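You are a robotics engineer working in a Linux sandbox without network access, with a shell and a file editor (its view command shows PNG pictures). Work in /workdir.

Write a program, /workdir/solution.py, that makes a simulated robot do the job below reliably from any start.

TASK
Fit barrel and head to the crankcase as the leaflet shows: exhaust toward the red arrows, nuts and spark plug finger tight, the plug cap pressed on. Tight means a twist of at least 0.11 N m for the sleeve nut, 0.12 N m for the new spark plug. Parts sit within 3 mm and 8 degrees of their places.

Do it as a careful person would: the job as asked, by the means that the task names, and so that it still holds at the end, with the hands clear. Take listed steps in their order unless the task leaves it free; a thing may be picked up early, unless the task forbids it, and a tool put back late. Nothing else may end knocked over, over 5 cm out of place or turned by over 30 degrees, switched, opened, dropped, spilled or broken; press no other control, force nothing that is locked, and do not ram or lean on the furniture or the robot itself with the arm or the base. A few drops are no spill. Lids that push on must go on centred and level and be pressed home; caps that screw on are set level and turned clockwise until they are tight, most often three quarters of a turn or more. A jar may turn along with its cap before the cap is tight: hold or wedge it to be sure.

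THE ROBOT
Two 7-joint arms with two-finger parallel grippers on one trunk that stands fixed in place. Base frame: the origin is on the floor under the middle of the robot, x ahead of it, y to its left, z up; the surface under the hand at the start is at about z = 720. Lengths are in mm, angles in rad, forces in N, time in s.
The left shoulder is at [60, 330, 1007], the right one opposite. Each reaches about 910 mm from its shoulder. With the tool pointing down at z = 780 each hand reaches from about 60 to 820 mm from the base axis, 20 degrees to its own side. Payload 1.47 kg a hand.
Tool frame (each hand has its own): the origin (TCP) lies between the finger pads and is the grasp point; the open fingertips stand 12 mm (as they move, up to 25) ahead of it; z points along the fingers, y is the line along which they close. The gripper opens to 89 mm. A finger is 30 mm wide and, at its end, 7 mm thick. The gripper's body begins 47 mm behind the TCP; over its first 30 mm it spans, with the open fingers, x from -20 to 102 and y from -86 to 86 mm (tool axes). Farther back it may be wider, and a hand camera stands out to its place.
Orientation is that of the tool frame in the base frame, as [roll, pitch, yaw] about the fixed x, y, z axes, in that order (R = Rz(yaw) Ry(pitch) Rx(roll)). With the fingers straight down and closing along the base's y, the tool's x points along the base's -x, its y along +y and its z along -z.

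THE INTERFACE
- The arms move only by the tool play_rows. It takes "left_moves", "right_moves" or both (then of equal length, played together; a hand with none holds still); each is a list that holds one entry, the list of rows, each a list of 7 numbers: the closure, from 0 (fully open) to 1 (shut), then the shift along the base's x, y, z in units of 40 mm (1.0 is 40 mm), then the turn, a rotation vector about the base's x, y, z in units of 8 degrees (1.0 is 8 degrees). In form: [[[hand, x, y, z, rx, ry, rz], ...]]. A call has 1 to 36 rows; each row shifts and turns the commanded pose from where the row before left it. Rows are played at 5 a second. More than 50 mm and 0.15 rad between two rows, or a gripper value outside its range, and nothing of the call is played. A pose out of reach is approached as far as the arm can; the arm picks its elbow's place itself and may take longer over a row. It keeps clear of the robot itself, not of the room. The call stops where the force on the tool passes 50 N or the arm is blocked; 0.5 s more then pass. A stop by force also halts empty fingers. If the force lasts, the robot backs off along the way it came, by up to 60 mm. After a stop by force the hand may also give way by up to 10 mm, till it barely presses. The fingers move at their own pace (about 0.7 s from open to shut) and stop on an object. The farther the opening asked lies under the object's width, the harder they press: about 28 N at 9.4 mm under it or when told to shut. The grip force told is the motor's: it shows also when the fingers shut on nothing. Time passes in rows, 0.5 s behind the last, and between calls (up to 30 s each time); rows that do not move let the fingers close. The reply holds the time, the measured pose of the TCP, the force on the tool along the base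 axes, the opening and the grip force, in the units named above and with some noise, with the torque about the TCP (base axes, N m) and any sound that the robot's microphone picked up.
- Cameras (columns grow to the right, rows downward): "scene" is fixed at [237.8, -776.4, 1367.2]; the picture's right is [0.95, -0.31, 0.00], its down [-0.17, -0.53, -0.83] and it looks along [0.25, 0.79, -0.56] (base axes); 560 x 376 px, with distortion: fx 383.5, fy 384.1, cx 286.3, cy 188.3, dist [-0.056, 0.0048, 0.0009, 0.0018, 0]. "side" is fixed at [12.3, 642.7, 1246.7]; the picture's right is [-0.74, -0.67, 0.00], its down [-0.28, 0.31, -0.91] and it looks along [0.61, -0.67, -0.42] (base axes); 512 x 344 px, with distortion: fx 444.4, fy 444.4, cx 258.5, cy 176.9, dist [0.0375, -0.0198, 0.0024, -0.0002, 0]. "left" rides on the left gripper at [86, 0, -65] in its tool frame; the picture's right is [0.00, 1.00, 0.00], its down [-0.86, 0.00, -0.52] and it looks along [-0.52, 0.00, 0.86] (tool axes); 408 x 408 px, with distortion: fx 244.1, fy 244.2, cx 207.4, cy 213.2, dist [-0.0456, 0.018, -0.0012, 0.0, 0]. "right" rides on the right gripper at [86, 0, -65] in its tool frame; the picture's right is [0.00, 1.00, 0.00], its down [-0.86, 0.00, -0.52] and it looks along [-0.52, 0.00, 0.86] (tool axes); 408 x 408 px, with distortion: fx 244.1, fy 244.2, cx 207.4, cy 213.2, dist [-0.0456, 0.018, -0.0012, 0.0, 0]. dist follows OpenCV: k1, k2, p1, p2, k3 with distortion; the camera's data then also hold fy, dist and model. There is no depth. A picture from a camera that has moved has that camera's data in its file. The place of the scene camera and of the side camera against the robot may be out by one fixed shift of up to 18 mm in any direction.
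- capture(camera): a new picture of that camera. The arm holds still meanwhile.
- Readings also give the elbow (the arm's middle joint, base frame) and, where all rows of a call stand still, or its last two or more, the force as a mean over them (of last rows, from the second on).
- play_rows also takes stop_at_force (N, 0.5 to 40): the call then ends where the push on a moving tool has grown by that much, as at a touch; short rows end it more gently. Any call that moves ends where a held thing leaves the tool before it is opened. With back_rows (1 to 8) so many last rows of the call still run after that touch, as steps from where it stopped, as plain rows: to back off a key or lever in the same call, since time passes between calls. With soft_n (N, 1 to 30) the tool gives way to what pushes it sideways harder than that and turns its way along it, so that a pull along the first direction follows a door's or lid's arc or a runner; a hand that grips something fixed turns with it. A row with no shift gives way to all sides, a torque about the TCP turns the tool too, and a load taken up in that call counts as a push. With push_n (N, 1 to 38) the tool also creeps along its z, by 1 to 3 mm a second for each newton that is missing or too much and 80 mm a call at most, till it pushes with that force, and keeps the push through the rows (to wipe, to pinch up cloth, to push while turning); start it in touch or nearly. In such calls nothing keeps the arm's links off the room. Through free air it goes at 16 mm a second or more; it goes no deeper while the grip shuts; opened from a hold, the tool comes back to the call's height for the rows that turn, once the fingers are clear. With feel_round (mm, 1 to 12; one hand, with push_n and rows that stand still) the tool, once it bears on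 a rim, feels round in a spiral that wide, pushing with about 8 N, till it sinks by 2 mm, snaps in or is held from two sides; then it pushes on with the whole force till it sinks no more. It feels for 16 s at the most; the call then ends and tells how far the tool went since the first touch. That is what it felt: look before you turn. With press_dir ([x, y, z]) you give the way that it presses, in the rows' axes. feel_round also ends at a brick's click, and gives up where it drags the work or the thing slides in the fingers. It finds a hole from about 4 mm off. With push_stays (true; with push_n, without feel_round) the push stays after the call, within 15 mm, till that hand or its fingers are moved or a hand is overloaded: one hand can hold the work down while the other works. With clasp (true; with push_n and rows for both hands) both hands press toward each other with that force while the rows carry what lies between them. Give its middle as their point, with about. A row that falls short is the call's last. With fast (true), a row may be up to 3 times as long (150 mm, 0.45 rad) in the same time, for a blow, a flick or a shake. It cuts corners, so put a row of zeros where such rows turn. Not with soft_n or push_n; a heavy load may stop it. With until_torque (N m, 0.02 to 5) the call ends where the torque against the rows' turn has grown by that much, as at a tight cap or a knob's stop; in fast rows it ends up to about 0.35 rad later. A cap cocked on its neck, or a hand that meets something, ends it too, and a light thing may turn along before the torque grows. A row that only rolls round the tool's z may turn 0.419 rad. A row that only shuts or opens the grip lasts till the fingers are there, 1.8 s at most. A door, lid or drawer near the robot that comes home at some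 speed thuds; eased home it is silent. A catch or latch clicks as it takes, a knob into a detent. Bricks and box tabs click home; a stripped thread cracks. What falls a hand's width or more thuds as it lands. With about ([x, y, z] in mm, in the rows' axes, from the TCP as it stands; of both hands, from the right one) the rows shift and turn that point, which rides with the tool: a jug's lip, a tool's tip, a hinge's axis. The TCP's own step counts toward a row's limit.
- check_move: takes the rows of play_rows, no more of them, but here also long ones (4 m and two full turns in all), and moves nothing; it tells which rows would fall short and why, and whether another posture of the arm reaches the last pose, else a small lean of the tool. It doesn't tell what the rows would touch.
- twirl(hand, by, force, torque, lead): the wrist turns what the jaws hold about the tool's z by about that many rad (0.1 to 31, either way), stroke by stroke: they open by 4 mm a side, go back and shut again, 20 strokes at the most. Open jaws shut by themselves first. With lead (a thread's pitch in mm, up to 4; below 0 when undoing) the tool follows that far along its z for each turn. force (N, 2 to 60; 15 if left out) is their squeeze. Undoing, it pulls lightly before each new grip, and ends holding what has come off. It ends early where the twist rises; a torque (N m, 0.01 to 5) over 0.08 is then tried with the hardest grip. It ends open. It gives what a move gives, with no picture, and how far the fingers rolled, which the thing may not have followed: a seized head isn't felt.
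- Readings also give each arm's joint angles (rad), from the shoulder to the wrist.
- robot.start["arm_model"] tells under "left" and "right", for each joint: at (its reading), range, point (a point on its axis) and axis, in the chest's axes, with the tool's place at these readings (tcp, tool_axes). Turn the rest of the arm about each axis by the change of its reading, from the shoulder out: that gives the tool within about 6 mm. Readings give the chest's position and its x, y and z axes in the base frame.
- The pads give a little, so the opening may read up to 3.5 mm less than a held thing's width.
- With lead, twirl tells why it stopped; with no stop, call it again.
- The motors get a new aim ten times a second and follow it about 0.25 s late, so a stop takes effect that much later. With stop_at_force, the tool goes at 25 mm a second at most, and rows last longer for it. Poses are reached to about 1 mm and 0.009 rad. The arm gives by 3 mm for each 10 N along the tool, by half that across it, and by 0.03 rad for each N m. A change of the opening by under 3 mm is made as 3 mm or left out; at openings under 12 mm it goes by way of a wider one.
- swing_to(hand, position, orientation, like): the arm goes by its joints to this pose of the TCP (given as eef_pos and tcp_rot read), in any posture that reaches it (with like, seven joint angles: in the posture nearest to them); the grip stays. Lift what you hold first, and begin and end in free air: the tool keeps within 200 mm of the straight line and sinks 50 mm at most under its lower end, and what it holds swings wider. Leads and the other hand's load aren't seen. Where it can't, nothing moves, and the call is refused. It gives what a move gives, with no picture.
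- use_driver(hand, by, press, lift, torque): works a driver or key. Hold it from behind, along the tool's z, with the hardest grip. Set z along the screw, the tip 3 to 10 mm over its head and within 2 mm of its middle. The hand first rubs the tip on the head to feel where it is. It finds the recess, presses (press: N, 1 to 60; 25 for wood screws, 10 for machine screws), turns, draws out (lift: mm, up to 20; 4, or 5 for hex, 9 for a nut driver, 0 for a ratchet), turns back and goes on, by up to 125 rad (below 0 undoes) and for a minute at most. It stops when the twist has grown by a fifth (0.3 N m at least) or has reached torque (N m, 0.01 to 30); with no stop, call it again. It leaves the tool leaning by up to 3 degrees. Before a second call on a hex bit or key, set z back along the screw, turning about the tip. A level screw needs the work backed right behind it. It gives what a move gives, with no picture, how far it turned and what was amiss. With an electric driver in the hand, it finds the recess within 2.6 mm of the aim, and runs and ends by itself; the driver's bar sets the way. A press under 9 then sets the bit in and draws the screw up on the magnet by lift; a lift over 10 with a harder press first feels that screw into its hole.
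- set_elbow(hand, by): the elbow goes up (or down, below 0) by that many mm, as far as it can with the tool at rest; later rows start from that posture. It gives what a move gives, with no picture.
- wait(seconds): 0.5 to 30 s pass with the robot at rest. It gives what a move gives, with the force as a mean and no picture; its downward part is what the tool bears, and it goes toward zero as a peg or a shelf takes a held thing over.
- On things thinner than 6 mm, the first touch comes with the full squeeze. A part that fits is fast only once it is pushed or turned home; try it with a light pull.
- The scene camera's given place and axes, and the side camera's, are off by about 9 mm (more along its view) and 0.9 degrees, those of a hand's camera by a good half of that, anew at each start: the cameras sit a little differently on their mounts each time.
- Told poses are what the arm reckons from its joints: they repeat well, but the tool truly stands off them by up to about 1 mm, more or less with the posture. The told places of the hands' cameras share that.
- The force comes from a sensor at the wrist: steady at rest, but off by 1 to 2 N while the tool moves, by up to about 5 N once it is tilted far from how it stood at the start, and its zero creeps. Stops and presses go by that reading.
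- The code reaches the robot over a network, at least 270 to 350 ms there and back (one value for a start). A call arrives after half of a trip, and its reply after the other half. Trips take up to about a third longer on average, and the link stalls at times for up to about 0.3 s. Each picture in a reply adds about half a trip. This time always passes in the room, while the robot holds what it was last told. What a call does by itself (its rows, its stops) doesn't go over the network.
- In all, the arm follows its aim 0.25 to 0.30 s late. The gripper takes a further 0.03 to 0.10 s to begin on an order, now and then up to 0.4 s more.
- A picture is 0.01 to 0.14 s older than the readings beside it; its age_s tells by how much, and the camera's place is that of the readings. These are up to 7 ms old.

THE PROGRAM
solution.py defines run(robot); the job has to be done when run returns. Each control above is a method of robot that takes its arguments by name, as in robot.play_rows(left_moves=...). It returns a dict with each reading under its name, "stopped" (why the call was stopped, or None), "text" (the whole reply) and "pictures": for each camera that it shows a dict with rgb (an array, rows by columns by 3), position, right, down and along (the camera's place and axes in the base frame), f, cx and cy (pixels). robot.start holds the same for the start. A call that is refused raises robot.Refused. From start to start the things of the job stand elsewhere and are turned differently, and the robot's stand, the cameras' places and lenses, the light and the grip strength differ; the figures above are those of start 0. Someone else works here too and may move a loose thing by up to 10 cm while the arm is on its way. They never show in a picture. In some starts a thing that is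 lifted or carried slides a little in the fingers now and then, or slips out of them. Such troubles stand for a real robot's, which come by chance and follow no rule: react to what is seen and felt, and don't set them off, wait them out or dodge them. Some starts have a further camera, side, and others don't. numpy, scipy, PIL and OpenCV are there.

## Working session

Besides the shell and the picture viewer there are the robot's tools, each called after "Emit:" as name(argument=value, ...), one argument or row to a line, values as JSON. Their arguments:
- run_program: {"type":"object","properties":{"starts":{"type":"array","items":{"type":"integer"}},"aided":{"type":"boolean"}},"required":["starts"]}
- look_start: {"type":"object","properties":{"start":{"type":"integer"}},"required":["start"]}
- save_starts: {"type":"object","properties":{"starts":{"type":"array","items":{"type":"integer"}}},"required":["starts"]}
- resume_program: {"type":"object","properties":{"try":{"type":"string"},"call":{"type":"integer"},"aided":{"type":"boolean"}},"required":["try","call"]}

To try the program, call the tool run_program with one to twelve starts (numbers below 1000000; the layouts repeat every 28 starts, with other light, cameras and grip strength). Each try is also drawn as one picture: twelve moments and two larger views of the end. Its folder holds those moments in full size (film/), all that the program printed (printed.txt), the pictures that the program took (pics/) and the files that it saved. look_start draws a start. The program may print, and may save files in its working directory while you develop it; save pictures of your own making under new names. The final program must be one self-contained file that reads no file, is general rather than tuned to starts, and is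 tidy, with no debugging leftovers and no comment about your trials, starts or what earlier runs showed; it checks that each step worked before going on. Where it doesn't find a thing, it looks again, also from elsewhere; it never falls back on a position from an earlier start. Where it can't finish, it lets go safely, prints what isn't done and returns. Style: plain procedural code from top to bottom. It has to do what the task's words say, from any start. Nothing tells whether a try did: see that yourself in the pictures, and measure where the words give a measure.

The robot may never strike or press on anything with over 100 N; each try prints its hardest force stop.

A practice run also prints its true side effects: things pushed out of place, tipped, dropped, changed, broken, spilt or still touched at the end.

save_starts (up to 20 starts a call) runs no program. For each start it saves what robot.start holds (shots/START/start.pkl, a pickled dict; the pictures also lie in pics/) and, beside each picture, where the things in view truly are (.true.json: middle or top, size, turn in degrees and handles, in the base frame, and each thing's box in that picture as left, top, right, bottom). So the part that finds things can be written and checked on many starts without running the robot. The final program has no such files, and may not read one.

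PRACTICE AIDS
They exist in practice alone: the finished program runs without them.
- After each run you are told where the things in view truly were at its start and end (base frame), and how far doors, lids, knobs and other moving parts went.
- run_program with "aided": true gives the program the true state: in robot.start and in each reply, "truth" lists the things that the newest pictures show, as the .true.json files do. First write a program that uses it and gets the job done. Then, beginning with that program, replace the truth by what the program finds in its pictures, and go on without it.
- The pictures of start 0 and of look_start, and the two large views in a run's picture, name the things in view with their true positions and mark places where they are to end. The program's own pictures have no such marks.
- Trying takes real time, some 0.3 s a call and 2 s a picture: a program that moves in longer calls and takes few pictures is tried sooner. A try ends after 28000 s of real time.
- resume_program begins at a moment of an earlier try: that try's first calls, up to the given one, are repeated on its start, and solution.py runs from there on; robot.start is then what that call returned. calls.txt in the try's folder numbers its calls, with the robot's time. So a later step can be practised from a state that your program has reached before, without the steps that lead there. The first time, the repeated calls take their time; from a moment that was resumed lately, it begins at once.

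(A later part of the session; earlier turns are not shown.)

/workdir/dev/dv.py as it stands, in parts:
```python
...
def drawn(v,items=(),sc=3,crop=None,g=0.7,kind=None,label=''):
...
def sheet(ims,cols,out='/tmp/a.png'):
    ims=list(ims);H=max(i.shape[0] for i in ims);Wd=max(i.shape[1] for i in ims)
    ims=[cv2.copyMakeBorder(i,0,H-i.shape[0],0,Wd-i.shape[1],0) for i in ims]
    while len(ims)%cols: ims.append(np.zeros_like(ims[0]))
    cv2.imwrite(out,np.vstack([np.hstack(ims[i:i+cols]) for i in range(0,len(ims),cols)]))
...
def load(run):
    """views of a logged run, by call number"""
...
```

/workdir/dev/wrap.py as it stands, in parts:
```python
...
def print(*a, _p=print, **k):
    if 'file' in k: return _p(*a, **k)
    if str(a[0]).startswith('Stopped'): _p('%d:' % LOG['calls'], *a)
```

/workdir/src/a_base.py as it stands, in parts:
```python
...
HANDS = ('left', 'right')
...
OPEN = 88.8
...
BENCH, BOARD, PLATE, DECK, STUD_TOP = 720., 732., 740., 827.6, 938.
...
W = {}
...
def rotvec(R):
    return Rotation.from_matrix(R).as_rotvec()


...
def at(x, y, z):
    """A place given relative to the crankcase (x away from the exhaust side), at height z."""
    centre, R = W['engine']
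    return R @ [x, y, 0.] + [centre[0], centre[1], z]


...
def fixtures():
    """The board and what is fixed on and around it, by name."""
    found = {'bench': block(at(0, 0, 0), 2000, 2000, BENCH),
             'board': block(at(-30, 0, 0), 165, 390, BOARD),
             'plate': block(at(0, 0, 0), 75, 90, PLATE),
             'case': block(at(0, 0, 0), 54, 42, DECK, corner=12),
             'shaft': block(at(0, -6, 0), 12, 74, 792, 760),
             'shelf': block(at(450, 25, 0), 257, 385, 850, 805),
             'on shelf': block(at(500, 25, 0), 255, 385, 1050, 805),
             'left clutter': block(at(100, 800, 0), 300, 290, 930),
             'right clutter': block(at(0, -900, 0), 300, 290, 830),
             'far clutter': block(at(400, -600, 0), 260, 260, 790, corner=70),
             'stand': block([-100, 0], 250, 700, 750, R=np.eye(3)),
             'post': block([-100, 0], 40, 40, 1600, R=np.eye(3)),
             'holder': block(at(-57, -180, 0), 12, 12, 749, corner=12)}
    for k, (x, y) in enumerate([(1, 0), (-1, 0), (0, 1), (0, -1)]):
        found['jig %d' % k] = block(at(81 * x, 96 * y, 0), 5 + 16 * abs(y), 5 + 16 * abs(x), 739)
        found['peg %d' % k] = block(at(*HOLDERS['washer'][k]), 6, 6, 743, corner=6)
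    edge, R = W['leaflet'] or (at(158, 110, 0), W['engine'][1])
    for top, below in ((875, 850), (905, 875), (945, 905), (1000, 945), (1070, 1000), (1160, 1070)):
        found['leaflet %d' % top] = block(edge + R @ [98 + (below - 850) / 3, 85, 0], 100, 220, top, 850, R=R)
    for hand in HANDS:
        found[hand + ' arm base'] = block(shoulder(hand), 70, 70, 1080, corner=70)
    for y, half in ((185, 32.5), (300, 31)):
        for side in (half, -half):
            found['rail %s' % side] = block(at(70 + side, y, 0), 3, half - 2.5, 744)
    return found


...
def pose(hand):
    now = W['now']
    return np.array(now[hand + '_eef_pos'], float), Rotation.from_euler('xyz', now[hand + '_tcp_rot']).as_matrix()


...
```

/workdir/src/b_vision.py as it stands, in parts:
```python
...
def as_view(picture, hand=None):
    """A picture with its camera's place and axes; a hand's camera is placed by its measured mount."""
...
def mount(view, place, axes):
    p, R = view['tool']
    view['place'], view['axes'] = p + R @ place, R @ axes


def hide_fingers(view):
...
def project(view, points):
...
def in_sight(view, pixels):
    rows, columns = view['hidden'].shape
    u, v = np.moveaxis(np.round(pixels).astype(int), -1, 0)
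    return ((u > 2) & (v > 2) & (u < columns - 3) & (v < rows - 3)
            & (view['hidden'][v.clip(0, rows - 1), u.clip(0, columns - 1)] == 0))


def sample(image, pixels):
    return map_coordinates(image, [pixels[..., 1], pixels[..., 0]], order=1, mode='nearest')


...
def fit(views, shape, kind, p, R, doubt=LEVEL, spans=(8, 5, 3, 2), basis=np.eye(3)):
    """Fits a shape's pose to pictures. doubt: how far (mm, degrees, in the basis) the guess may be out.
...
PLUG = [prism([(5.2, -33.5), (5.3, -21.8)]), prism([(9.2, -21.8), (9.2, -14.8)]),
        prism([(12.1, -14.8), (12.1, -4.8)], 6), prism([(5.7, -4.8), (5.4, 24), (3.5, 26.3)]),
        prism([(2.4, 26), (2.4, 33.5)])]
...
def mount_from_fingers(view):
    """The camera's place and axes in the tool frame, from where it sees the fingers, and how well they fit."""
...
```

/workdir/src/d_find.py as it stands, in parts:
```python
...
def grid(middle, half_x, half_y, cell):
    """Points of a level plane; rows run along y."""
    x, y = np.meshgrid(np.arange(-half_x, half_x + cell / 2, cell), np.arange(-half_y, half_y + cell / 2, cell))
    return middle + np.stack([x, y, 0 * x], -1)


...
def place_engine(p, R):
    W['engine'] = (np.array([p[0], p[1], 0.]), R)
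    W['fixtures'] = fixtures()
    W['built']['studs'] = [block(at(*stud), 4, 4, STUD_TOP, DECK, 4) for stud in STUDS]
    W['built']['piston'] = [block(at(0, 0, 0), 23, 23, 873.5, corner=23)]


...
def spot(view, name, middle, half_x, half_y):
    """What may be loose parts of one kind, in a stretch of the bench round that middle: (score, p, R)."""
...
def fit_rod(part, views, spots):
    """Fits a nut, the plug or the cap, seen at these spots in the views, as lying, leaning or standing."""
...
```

View /tmp/a.png

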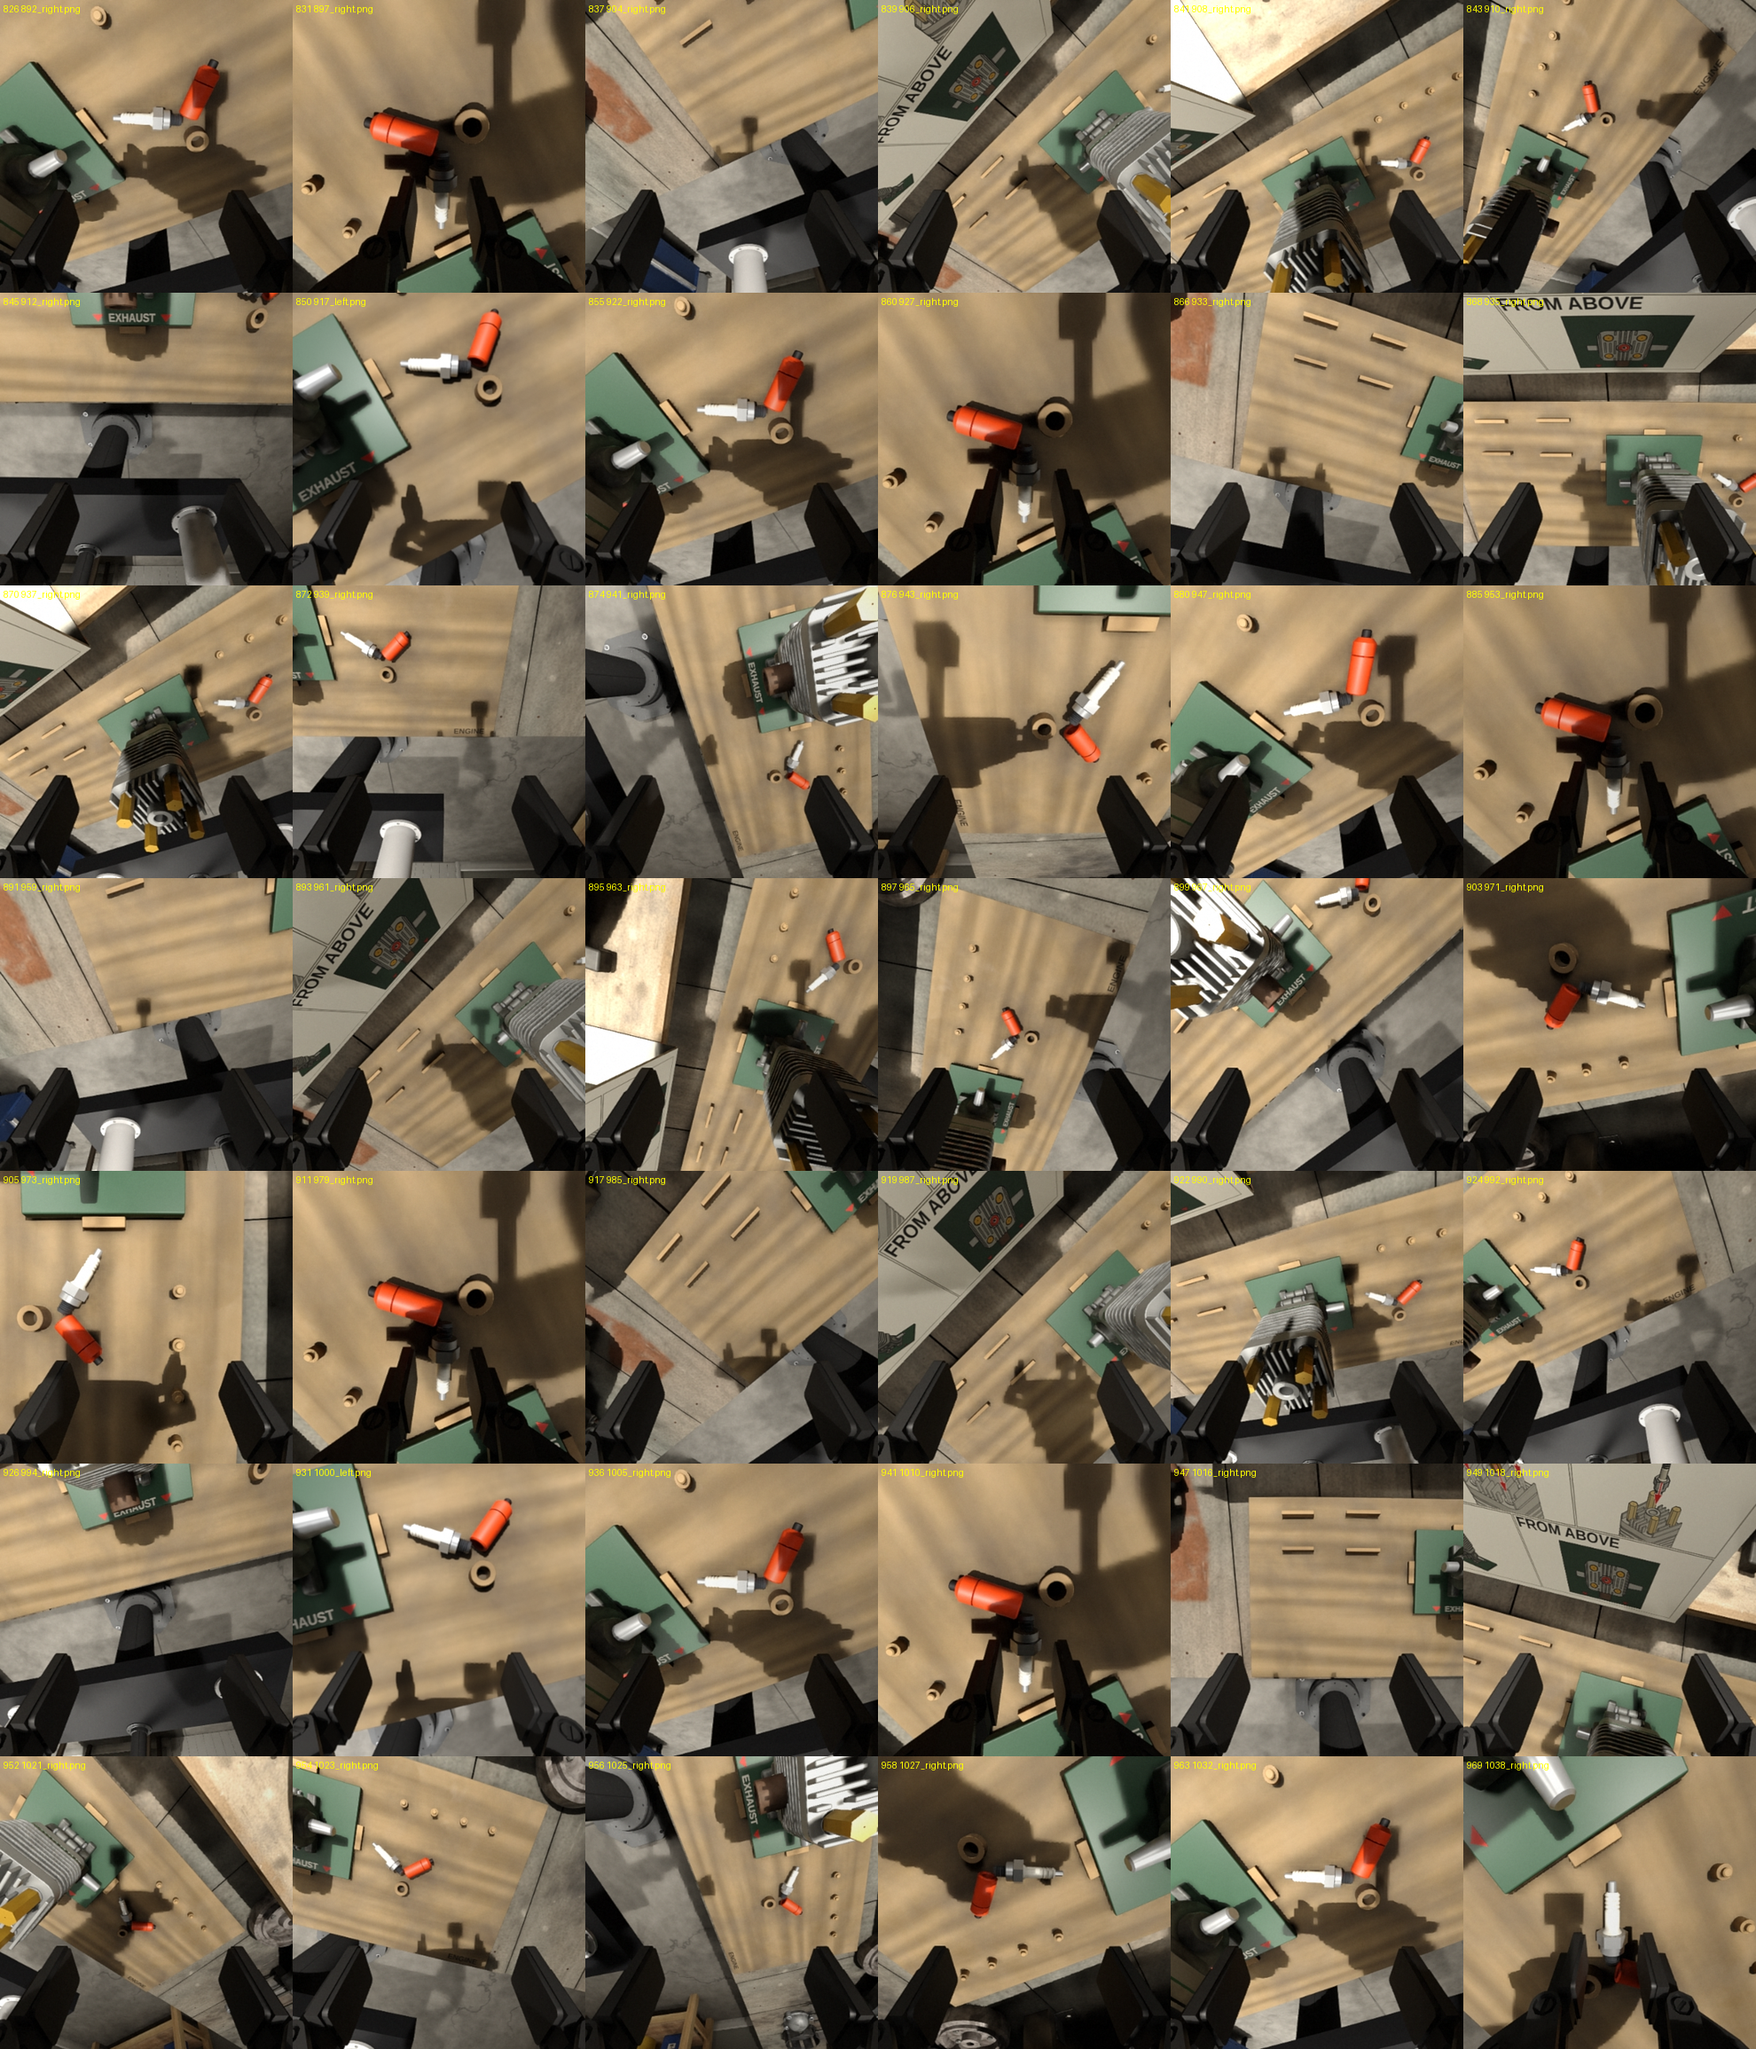

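```bash
cd /workdir; sed -n 1,69p src/b_vision.py; sed -n 140,193p src/b_vision.py; sed -n 239,300p src/b_vision.py
```

```text
# ---------------------------------------------------------------- pictures

def as_view(picture, hand=None):
    """A picture with its camera's place and axes; a hand's camera is placed by its measured mount."""
    u, _, v = np.linalg.svd(np.array([picture['right'], picture['down'], picture['along']], float).T)
    view = dict(rgb=picture['rgb'].astype(np.float32), place=np.array(picture['position'], float), axes=u @ v,
                K=np.array([[picture['f'], 0, picture['cx']], [0, picture.get('fy', picture['f']), picture['cy']],
                            [0, 0, 1]]), dist=np.array(picture.get('dist', [0] * 5), float), hand=hand)
    view['hidden'] = np.zeros(view['rgb'].shape[:2], np.uint8)
    if hand:
        view['tool'], view['width'] = pose(hand), opening(hand)
        if hand in W['mount']:
            mount(view, *W['mount'][hand])
        hide_fingers(view)
    return view


def mount(view, place, axes):
    p, R = view['tool']
    view['place'], view['axes'] = p + R @ place, R @ axes


def hide_fingers(view):
    p, R = view['tool']
    half, end = view['width'] / 2, tip(view['width'])
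    view['hidden'][:] = 0
    for side in (1, -1):
        for corners in (((0, 1), (7, 1), (0, 18), (7, 18)), ((0, 15), (12, 15), (0, 50), (12, 50)),
                        ((0, 42), (17, 42), (0, 70), (50, 70))):
            points = np.array([(x, side * (half + y), end - z) for x in (-15.5, 15.5) for y, z in corners])
            hull = cv2.convexHull(np.round(project(view, points @ R.T + p)).astype(np.int32))
            cv2.fillConvexPoly(view['hidden'], hull, 1)
    view['hidden'] = cv2.dilate(view['hidden'], np.ones((5, 5), np.uint8))


def look(camera):
    return as_view(W['robot'].capture(camera=camera)['pictures'][camera], camera if camera in HANDS else None)


def project(view, points):
    local = (points - view['place']) @ view['axes']
    x, y = np.moveaxis(local[..., :2] / np.maximum(local[..., 2:], 5), -1, 0)
    k1, k2, p1, p2, k3 = view['dist']
    r2 = np.minimum(x * x + y * y, 3)
    scale, K = 1 + r2 * (k1 + r2 * (k2 + r2 * k3)), view['K']
    return np.stack([K[0, 0] * (x * scale + 2 * p1 * x * y + p2 * (r2 + 2 * x * x)) + K[0, 2],
                     K[1, 1] * (y * scale + p1 * (r2 + 2 * y * y) + 2 * p2 * x * y) + K[1, 2]], -1)


def on_level(view, pixels, z):
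    """Where the rays through these pixels meet the height z."""
    flat = cv2.undistortPoints(np.reshape(pixels, (-1, 1, 2)).astype(float), view['K'], view['dist'])[:, 0]
    rays = np.c_[flat, np.ones(len(flat))] @ view['axes'].T
    return view['place'] + rays * ((z - view['place'][2]) / np.minimum(rays[:, 2], -1e-3))[:, None]


def in_sight(view, pixels):
    rows, columns = view['hidden'].shape
    u, v = np.moveaxis(np.round(pixels).astype(int), -1, 0)
    return ((u > 2) & (v > 2) & (u < columns - 3) & (v < rows - 3)
            & (view['hidden'][v.clip(0, rows - 1), u.clip(0, columns - 1)] == 0))


def sample(image, pixels):
    return map_coordinates(image, [pixels[..., 1], pixels[..., 0]], order=1, mode='nearest')


    if not isinstance(shape, list):
        points, out = shape[:, :3] @ R.T + p, shape[:, 3:6] @ R.T
        pixels = project(view, points)
        along = shape[:, 6:] if shape.shape[1] > 6 else np.cross(shape[:, 3:6], UP)
        normal = unit(project(view, points + 0.2 * along @ R.T) - pixels)[:, ::-1] * [1, -1]
        return shape[:, :3], normal * np.sign(((project(view, points + 0.2 * out) - pixels) * normal).sum(1))[:, None]
    corners = [project(view, piece @ R.T + p).astype(np.float32) for piece in shape]
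    hulls = [cv2.convexHull(c, returnPoints=False)[:, 0] for c in corners]
    points, normals = [], []
    for k, (piece, pixels, hull) in enumerate(zip(shape, corners, hulls)):
        loop = np.r_[hull, hull[0]]
        sides = np.diff(pixels[loop], axis=0)
        way = np.r_[0, np.cumsum(np.linalg.norm(sides, axis=1))]
        marks = np.arange(0.5, way[-1], max(2., way[-1] / 90))
        side = np.searchsorted(way, marks) - 1
        share = ((marks - way[side]) / (way[side + 1] - way[side]))[:, None]
        spots = pixels[loop[side]] + share * sides[side]
        keep = [all(cv2.pointPolygonTest(corners[j][hulls[j]], tuple(map(float, spot)), True) < -1
                    for j in range(len(shape)) if j != k) for spot in spots]
        points.append((piece[loop[side]] * (1 - share) + piece[loop[side + 1]] * share)[keep])
        normals.append((unit(sides[side])[:, ::-1] * [1, -1])[keep])
    return np.vstack(points), np.vstack(normals)


def find_edges(view, kind, pixels, normals, span):
    """The steepest fall of a channel along each normal, and its strength; bright copper seems to reach a little too far."""
    steps = np.arange(-span - 1, span + 1.01, 0.25)
    track = pixels[:, None] + steps[:, None] * normals[:, None]
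    across = (normals[:, ::-1] * [1, -1])[:, None]
    values = sum(sample(channel(view, kind), track + k * across) for k in (-0.8, 0, 0.8)) / 3
    fall = (values[:, :-6] - values[:, 6:]) * in_sight(view, track[:, 3:-3])
    best = fall[:, 1:-1].argmax(1) + 1
    strength = fall[np.arange(len(best)), best]
    weight = np.maximum(fall - 0.5 * strength[:, None], 0) * (np.abs(np.arange(fall.shape[1]) - best[:, None]) <= 6)
    found = pixels + normals * ((weight * steps[3:-3]).sum(1) / (weight.sum(1) + 1e-9))[:, None]
    clean = (best > 1) & (best < fall.shape[1] - 2) & in_sight(view, found - normals) & in_sight(view, found + normals)
    return found - 0.7 * (kind == 'orange') * normals, strength * clean


def match(view, shape, kind, p, R, span):
    """Pairs points of the shape with edges in the picture; also tells how many were in sight."""
    points, normals = edge_points(view, shape, p, R)
    pixels = project(view, points @ R.T + p)
    shown = in_sight(view, pixels)
    if shown.sum() < 4:
        return points[:0], normals[:0], pixels[:0], 0
    found, strength = find_edges(view, kind, pixels[shown], normals[shown], span)
    good = strength > max(0.25 * np.percentile(strength, 70), 1.5)
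    return points[shown][good], normals[shown][good], found[good], shown.sum()


LEVEL = (20, 20, 0, 0, 0, 20)


INSULATOR = np.vstack([line([a, s * radius, 0], [b, s * radius, 0], [0, s, 0], count) for s in (1, -1)
                       for a, b, radius, count in ((-3, 24, 5.6, 12), (-14, -6, 11, 3))]
                      + [line([26, -4, 0], [26, 4, 0], [1, 0, 0], 3)])
LEAFLET_EDGE = line([0, -110, 0], [0, 110, 0], [-1, 0, 0], 60)


def gasket(half, corner, bore):
    return np.vstack([rectangle(half, half, corner), ring(-bore, count=40), stud_holes()])


def rod(radius, half):
    return (-radius, -radius, -half), (radius, radius, half)


# Each kind of part: its outline, the channel that shows it, its box, its width in the fingers and the opening asked of
# them (shut). The height of its origin when it rests on a top (rest), first meets what it slides onto (entry), is
# let go there (low) and is home. The force (N) that shows a miss at the entry, and the step and force to slide it down.
KINDS = {
    'base gasket': dict(shape=gasket(40, 12, 27.3), colour='green', box=((-40, -40, -1.5), (40, 40, 0)), width=80,
                        shut=74, rest=1.5, entry=939.5, low=901, home=829.1, touch=2, step=10, push=3),
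    'barrel': dict(shape=BARREL, colour='light', box=((-70, -45, -83), (45, 45, 0)), width=27,
                   shut=0, rest=83, entry=1010, low=BARREL_TOP, home=BARREL_TOP, touch=4, step=8, push=8),
    'head gasket': dict(shape=gasket(38, 11, 23.8), colour='orange', box=((-38, -38, -1.5), (38, 38, 0)), width=76,
                        shut=70, rest=1.5, entry=939.5, low=914.5, home=HEAD_FOOT, touch=2, step=10, push=3),
    'head': dict(shape=HEAD, colour='light', box=((-45, -45, 0), (45, 45, 37.2)), width=85,
                 shut=70, rest=0, entry=STUD_TOP, low=HEAD_FOOT, home=HEAD_FOOT, touch=3.5, step=8, push=7),
    'washer': dict(shape=WASHER, colour='steel', box=((-8.4, -8.4, -1.6), (8.4, 8.4, 0)), width=16.8,
                   shut=0, rest=1.6, entry=939.6, low=937.2, home=918.1, touch=2, step=1, push=2),
    'nut': dict(shape=NUT, colour='brass', box=rod(8, 17), width=16, radius=8, hold=10,
                shut=2, rest=7, entry=955, low=947.5, home=935.4, touch=2.5, step=1.5, push=3),
    'plug': dict(shape=PLUG, colour='steel', box=rod(12, 33.5), width=11.2, radius=12, hold=17,
                 shut=0, rest=10.5, entry=973.5, low=967.5, home=961.8, touch=2.5, step=1, push=3),
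    'cap': dict(shape=CAP, colour='red', box=rod(10, 25.5), width=20, radius=10, hold=9,
                shut=8, rest=10, entry=1018.2, low=991, home=988, touch=2.5, step=2, push=7)}


def finger_edges(width):
    """The straight edges that the two fingers show to the hand's camera, in the tool frame."""
    half, end, edges = width / 2, tip(width), []
    for side in ([1, 1, 1], [1, -1, 1]):
        for a, b, out, count in (((10, 0.11, -2.14), (-8, 0.11, -2.14), (0, -1, 0), 12),
                                 ((-14.93, 0.13, -8), (-14.93, 0.13, -27), (0, -1, 0), 12),
                                 ((15.61, 6.8, -7), (15.61, 6.8, -16), (0, 1, 0), 10),
                                 ((14.76, 3, -2.44), (14.76, 6, -2.44), (0, 0, 1), 8),
                                 ((7.62, 13.75, -20), (7.62, 13.75, -35), (0, 1, 0), 10)):
            a, b = (np.add(point, [0, half, end]) * side for point in (a, b))
            edges.append(np.c_[line(a, b, np.multiply(out, side), count), np.tile(unit(b - a), (count, 1))])
    return np.vstack(edges)


def mount_from_fingers(view):
    """The camera's place and axes in the tool frame, from where it sees the fingers, and how well they fit."""
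    p, R = view['tool']
    own = dict(view, place=R.T @ (view['place'] - p), axes=R.T @ view['axes'], hidden=0 * view['hidden'])
    shape, ray = finger_edges(view['width']), unit(15 * UP - own['place'])
    guesses = [fit([own], shape, 'dark', far * ray + high * np.cross(ray, [0, 1, 0]) + [0, side, 0], np.eye(3),
                   (8, 8, 8, 0, 0, 0), (9, 6, 3)) for far in (-14, -5, 5, 14) for high in (-5, 0, 5) for side in (-4, 4)]
    best = max(guesses, key=lambda guess: guess[2])[0]
    shifted, turned, score = fit([own], shape, 'dark', best, np.eye(3), (8, 8, 8, 1.5, 1.5, 1.5), (4, 2, 2))
    return turned.T @ (own['place'] - shifted), turned.T @ own['axes'], score
```

```bash
cd /workdir; sed -i "s/'holder': block(at(-57, -180, 0), 12, 12, 749, corner=12)/'holder': block(at(-65.5, -185, 0), 12, 12, 749, corner=12)/" src/a_base.py; grep -n "'holder'" src/a_base.py
cat runs/04[0-5]_start*/log.txt runs/03*_start*/log.txt | grep -a " fit .* take$" | python -c "
import sys,collections,numpy as np
D=collections.defaultdict(list)
for l in sys.stdin:
    w=l.split();D[w[3]].append(float(w[-2]))
for k,v in D.items(): print(k,len(v),np.round(np.sort(v)[:14],2),np.median(v))
"
cat > /tmp/p1.py <<'E'
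exec(open('/workdir/dev/dv.py').read())
import json
run='runs/046_start1427'
calls=[int(l.split()[0]) for l in open(run+'/calls.txt') if 'capture' in l]
files=sorted([f for f in glob.glob(run+'/pics/*.png') if not os.path.basename(f).startswith('000')],key=lambda f:int(os.path.basename(f).split('_')[0]))
m=dict(zip(calls,files))
def raw(f):
    j=json.load(open(f[:-3]+'json'));j['rgb']=cv2.imread(f)[:,:,::-1];return j
j0=raw(run+'/pics/000_right.png');v0=as_view(j0)
E
ls shots | grep -c .; grep -rn "1427" runs/046_start1427/printed.txt | head -2; head -30 runs/046_start1427/calls.txt | tr '\n' ';'
```

```text
176:             'holder': block(at(-65.5, -185, 0), 12, 12, 749, corner=12)}
green 93 [0.37 0.41 0.42 0.44 0.45 0.49 0.49 0.49 0.5  0.56 0.56 0.56 0.56 0.57] 0.75
light 194 [0.12 0.12 0.15 0.16 0.17 0.24 0.25 0.31 0.34 0.34 0.38 0.38 0.4  0.4 ] 0.69
orange 112 [0.16 0.21 0.21 0.23 0.24 0.24 0.26 0.26 0.28 0.29 0.3  0.3  0.31 0.32] 0.54
steel 296 [0.17 0.35 0.38 0.38 0.38 0.4  0.42 0.42 0.45 0.47 0.48 0.49 0.49 0.5 ] 0.9
brass 293 [0.   0.16 0.17 0.23 0.23 0.31 0.39 0.42 0.46 0.47 0.49 0.51 0.51 0.53] 0.87
red 61 [0.1  0.11 0.52 0.59 0.68 0.7  0.72 0.75 0.76 0.76 0.76 0.77 0.78 0.78] 0.92
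white 7 [0.51 0.55 0.63 0.63 0.71 0.76 0.87] 0.63
metal 2 [0.48 0.49] 0.485
36
1 0.2 s capture;2 0.6 s capture;3 1.1 s capture;4 1.5 s capture;5 5.5 s swing_to;6 7.4 s swing_to;7 7.7 s capture;8 9.4 s swing_to;9 10.5 s swing_to;10 11.6 s play_rows;11 11.8 s capture;12 13.3 s play_rows;13 15.1 s swing_to;14 17.4 s swing_to;15 19.3 s swing_to;16 19.6 s capture;17 22.3 s swing_to;18 22.6 s capture;19 25.1 s swing_to;20 27.1 s swing_to;21 29.1 s swing_to;22 32.8 s swing_to;23 33.0 s capture;24 35.5 s swing_to;25 35.7 s capture;26 38.3 s play_rows;27 40.3 s swing_to;28 42.5 s swing_to;29 42.8 s capture;30 46.2 s swing_to;
```

Emit:
save_starts(
  starts=[1427],
)

```text
shots/1427: start.pkl, pics/000_scene.true.json, pics/000_right.true.json, pics/000_left.true.json, pics/000_side.true.json
```

```bash
cd /workdir; cat > dev/plain.py <<'E'
"""views of a run of the final build: plain(run) -> view(call, width)"""
exec(open('/workdir/dev/dv.py').read())
import json
def plain(run):
    s=int(run.split('start')[1]);S=pickle.load(open('/workdir/shots/%d/start.pkl'%s,'rb'));run='/workdir/runs/'+run
    calls=[int(l.split()[0]) for l in open(run+'/calls.txt') if 'capture' in l]
    files=sorted([f for f in glob.glob(run+'/pics/*.png') if not os.path.basename(f).startswith('000')],key=lambda f:int(os.path.basename(f).split('_')[0]))
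    m=dict(zip(calls,files));nominal={};W['now']=S
    for h in HANDS:
        v=as_view(S['pictures'][h]);p,R=pose(h);nominal[h]=(R.T@(v['place']-p),R.T@v['axes'])
    def view(call,width=OPEN):
        f=m[call];j=json.load(open(f[:-3]+'json'));j['rgb']=cv2.imread(f)[:,:,::-1];v=as_view(j);h=f[:-4].split('_')[-1]
        R=v['axes']@nominal[h][1].T;v.update(hand=h,tool=(v['place']-R@nominal[h][0],R),width=width)
        if h in W['mount']: mount(v,*W['mount'][h])
        hide_fingers(v);return v
    return view,m
E
cat > /tmp/p1.py <<'E'
exec(open('/workdir/dev/plain.py').read())
view,m=plain('046_start1427')
print({c:m[c].split('/')[-1] for c in list(m)[:12]})
place_engine(np.array([594.,-174.5,0]),np.eye(3))
for c in list(m)[4:9]:
    v=view(c);h=v['hand']
    if h in W['mount']: continue
    pixels = project(v, grid(at(-30, 0, BOARD), 140, 360, 8))
    colours = np.array([sample(v['rgb'][..., k], pixels[in_sight(v, pixels)]) for k in range(3)]).T
    W['wood'][h] = np.float32(np.median(colours / colours.mean(1, keepdims=True).clip(1), 0))
    a,b,s=mount_from_fingers(v);print(c,h,a,s,W['wood'][h])
    if s>0.9: W['mount'][h]=(a,b)
vs=[view(850),view(855)]
c=[max(spot(v,'plug',at(-30,-150,0),75,75),key=lambda e:e[0]) for v in vs]
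part=dict(kind='plug',p=c[0][1],R=c[0][2]);print(fit_rod(part,vs,[e[1] for e in c]),part)
ims=[]
for c in (831,860,885,911,941,969):
    v=view(c,25.2);out=[]
    for shape,ch in ((PLUG,'steel'),(PLUG[3:4],'white'),(PLUG[2:4],'metal'),(PLUG,'metal')):
        p,R,s=fit([v],shape,ch,part['p'],part['R'],(4,4,0,0,0,6));print(c,ch,len(shape),p-part['p'],np.degrees(rotvec(R@part['R'].T)),round(s,2))
    ims+= [drawn(v,[(PLUG,part['p'],part['R'])],3,(70,)),drawn(v,[(PLUG,part['p'],part['R'])],3,(70,),kind='steel')]
sheet(ims,4)
E
python /tmp/p1.py
```

```text
{1: '001_scene.png', 2: '002_right.png', 3: '003_left.png', 4: '004_side.png', 7: '008_left.png', 11: '013_left.png', 16: '019_left.png', 18: '021_left.png', 23: '028_right.png', 25: '031_right.png', 29: '036_right.png', 31: '038_right.png'}
7 left [ 87.09   2.23 -70.23] 0.7019230769230769 [1.18 1.02 0.8 ]
11 left [ 87.34   2.25 -69.88] 0.6346153846153846 [1.19 1.02 0.79]
16 left [ 87.56   3.12 -69.4 ] 1.0 [1.2  1.02 0.78]
23 right [ 81.38  -1.41 -61.73] 0.9326923076923077 [1.29 1.02 0.7 ]
0.489344262295082 {'kind': 'plug', 'p': array([ 572.49, -325.48,  745.51]), 'R': array([[-0.45, -0.72,  0.53],
       [ 0.26,  0.46,  0.85],
       [-0.85,  0.52, -0.02]])}
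831 steel 5 [ 0.87 -1.62  0.  ] [0.   0.   0.66] 0.27
831 white 1 [-0.13 -2.7   0.  ] [-0.    0.   -0.77] 0.32
831 metal 2 [ 1.1  -1.25  0.  ] [-0.   -0.    0.39] 0.4
831 metal 5 [ 0.88 -1.4   0.  ] [ 0.   -0.   -0.01] 0.47
860 steel 5 [ 1.07 -1.64  0.  ] [-0.   -0.    0.64] 0.3
860 white 1 [ 0.11 -2.8   0.  ] [ 0.    0.   -0.75] 0.35
860 metal 2 [2.3  0.25 0.  ] [-0.   -0.   -0.01] 0.43
860 metal 5 [ 1.12 -1.41  0.  ] [-0.   -0.    0.07] 0.42
885 steel 5 [ 0.91 -1.5   0.  ] [-0.    0.    0.87] 0.25
885 white 1 [ 0.57 -2.03  0.  ] [-0.   0.   1.8] 0.48
885 metal 2 [2.4  0.98 0.  ] [-0.    0.    0.45] 0.46
885 metal 5 [ 0.93 -1.19  0.  ] [0.   0.   0.21] 0.49
911 steel 5 [ 0.88 -1.7   0.  ] [ 0.   -0.    0.36] 0.26
911 white 1 [-0.11 -2.95  0.  ] [-0.    0.   -0.62] 0.33
911 metal 2 [ 0.89 -1.31  0.  ] [-0.   -0.   -0.12] 0.38
911 metal 5 [ 0.77 -1.37  0.  ] [-0.   0.  -0.2] 0.4
941 steel 5 [ 0.82 -1.67  0.  ] [ 0.   -0.    0.72] 0.3
941 white 1 [-0.28 -2.58  0.  ] [ 0.   -0.   -1.79] 0.33
941 metal 2 [ 1.03 -1.39  0.  ] [-0.   -0.    0.35] 0.48
941 metal 5 [ 0.76 -1.48  0.  ] [-0.    0.   -0.29] 0.48
969 steel 5 [-1.33  0.42  0.  ] [-0.   -0.    1.75] 0.35
969 white 1 [-1.76  0.35  0.  ] [-0.    0.    0.01] 0.74
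969 metal 2 [-1.41  0.77  0.  ] [0.  0.  0.1] 0.64
969 metal 5 [-1.51  0.56  0.  ] [-0.   -0.    0.15] 0.57
```

View /tmp/a.png

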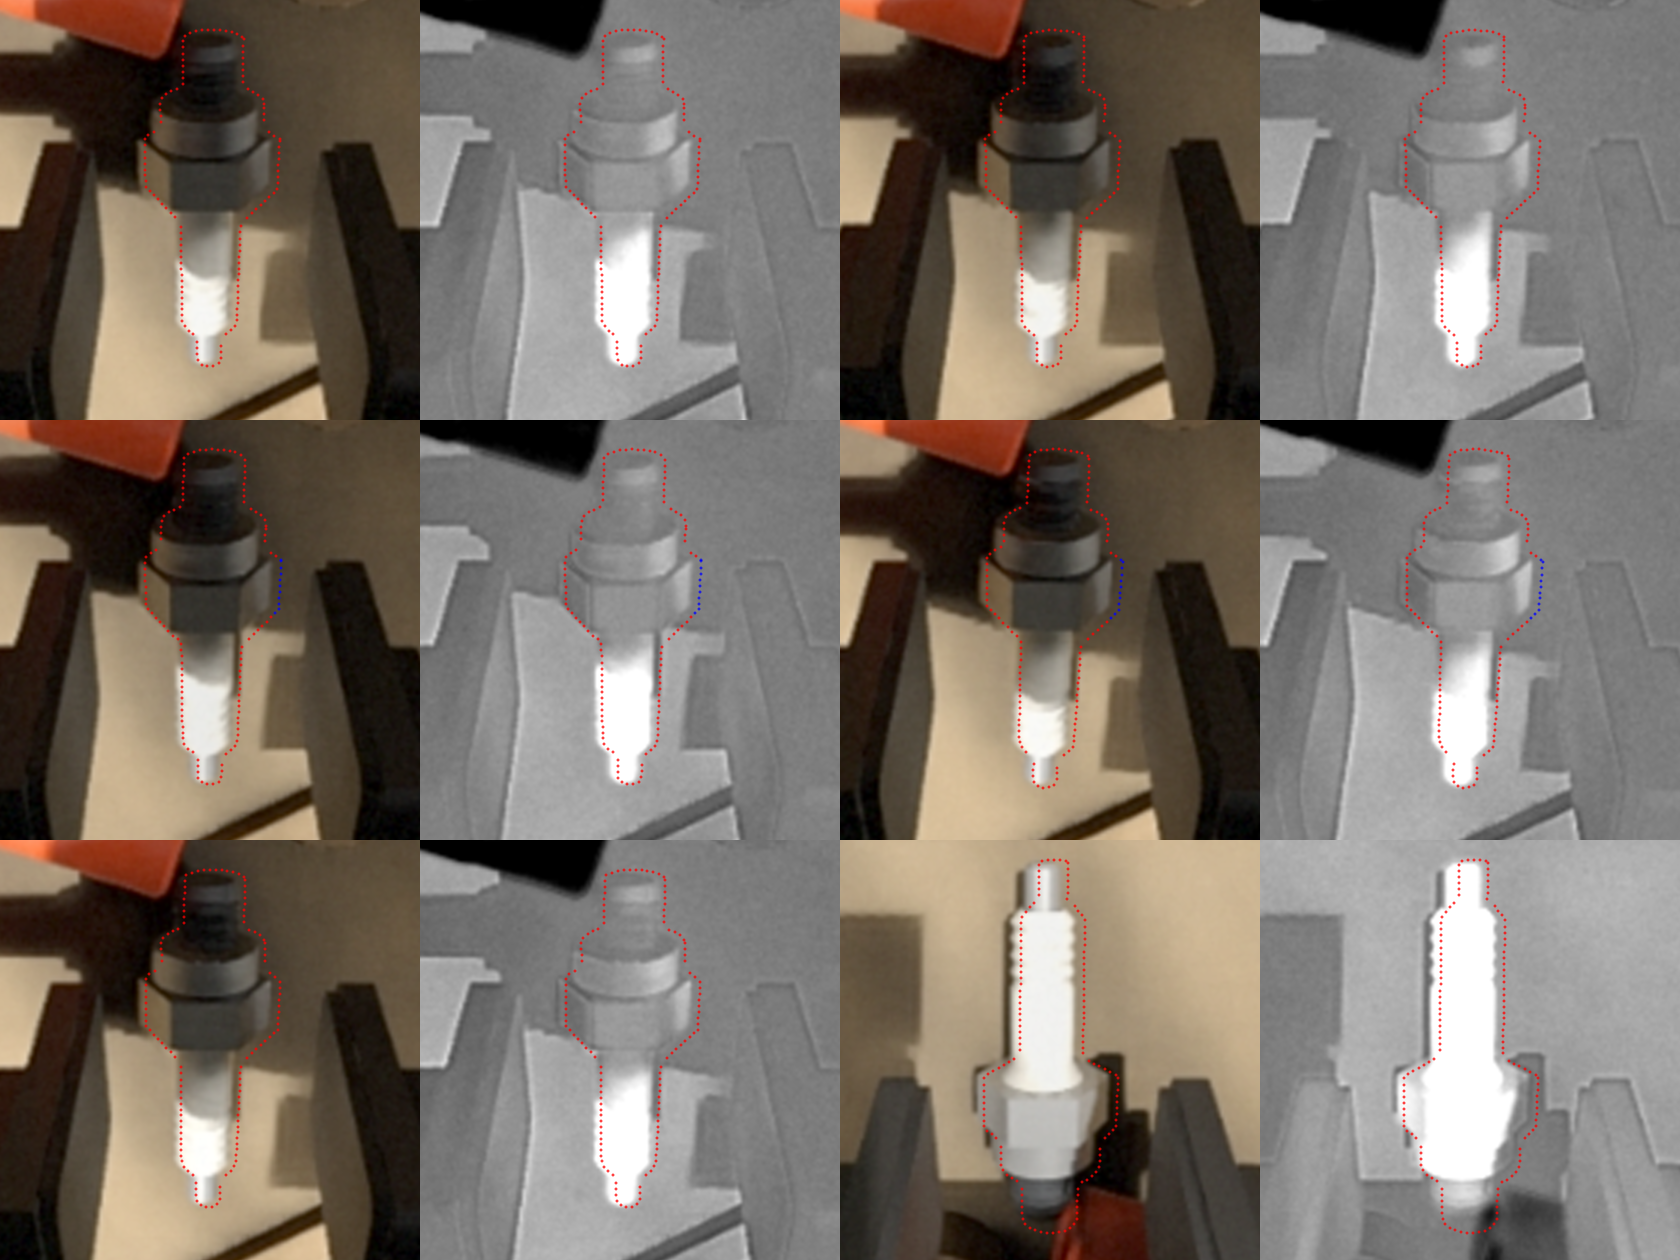

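```bash
cd /workdir; ls -t dev/*.py | head -50 | tr '\n' ' '; cat dev/sub.py; grep -l "plan_shifting" dev/*.py
```

```text
dev/plain.py dev/final_a.py dev/carry.py dev/tw_barrel.py dev/slips.py dev/x_gone.py dev/x_bore2.py dev/x_bore.py dev/tw_stuck.py dev/x_fallen3.py dev/stop_w.py dev/stop_hg.py dev/wrap.py dev/x_fallen2.py dev/x_fallen.py dev/slides.py dev/m_late.py dev/tw_drop.py dev/ends.py dev/tw_rec.py dev/t_plan.py dev/t_way2.py dev/strokes.py dev/tq.py dev/x1.py dev/x_flat.py dev/t_way.py dev/off.py dev/t_rod.py dev/dv.py dev/tries.py dev/smoke.py dev/tw_press.py dev/sub.py dev/build.py dev/data.py dev/mock.py dev/t_rough.py dev/x_survey.py dev/ex.py dev/lay.py dev/t1.py dev/t_ik.py dev/m10.py dev/m9.py dev/m8.py dev/m7.py dev/lib.py dev/m6.py dev/m5.py A,B,C,D,H,Y=['/workdir/src/%s.py'%n for n in ('a_base','b_vision','c_plan','d_find','e_hand','y_main')]
def sub(f,a,b,n=1):
    s=open(f).read(); assert s.count(a)>=1,(f,a); assert n==0 or s.count(a)==n,(s.count(a),a); open(f,'w').write(s.replace(a,b))
def func(f,name,new):
    import re
    s=open(f).read(); i=s.index('\ndef %s('%name)+1; m=re.search(r'\n\n\n(?=\S)',s[i:]); j=i+m.start() if m else len(s.rstrip('\n'))
    open(f,'w').write(s[:i]+new.strip('\n')+s[j:])
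dev/carry.py
dev/final_a.py
dev/t_plan.py
```

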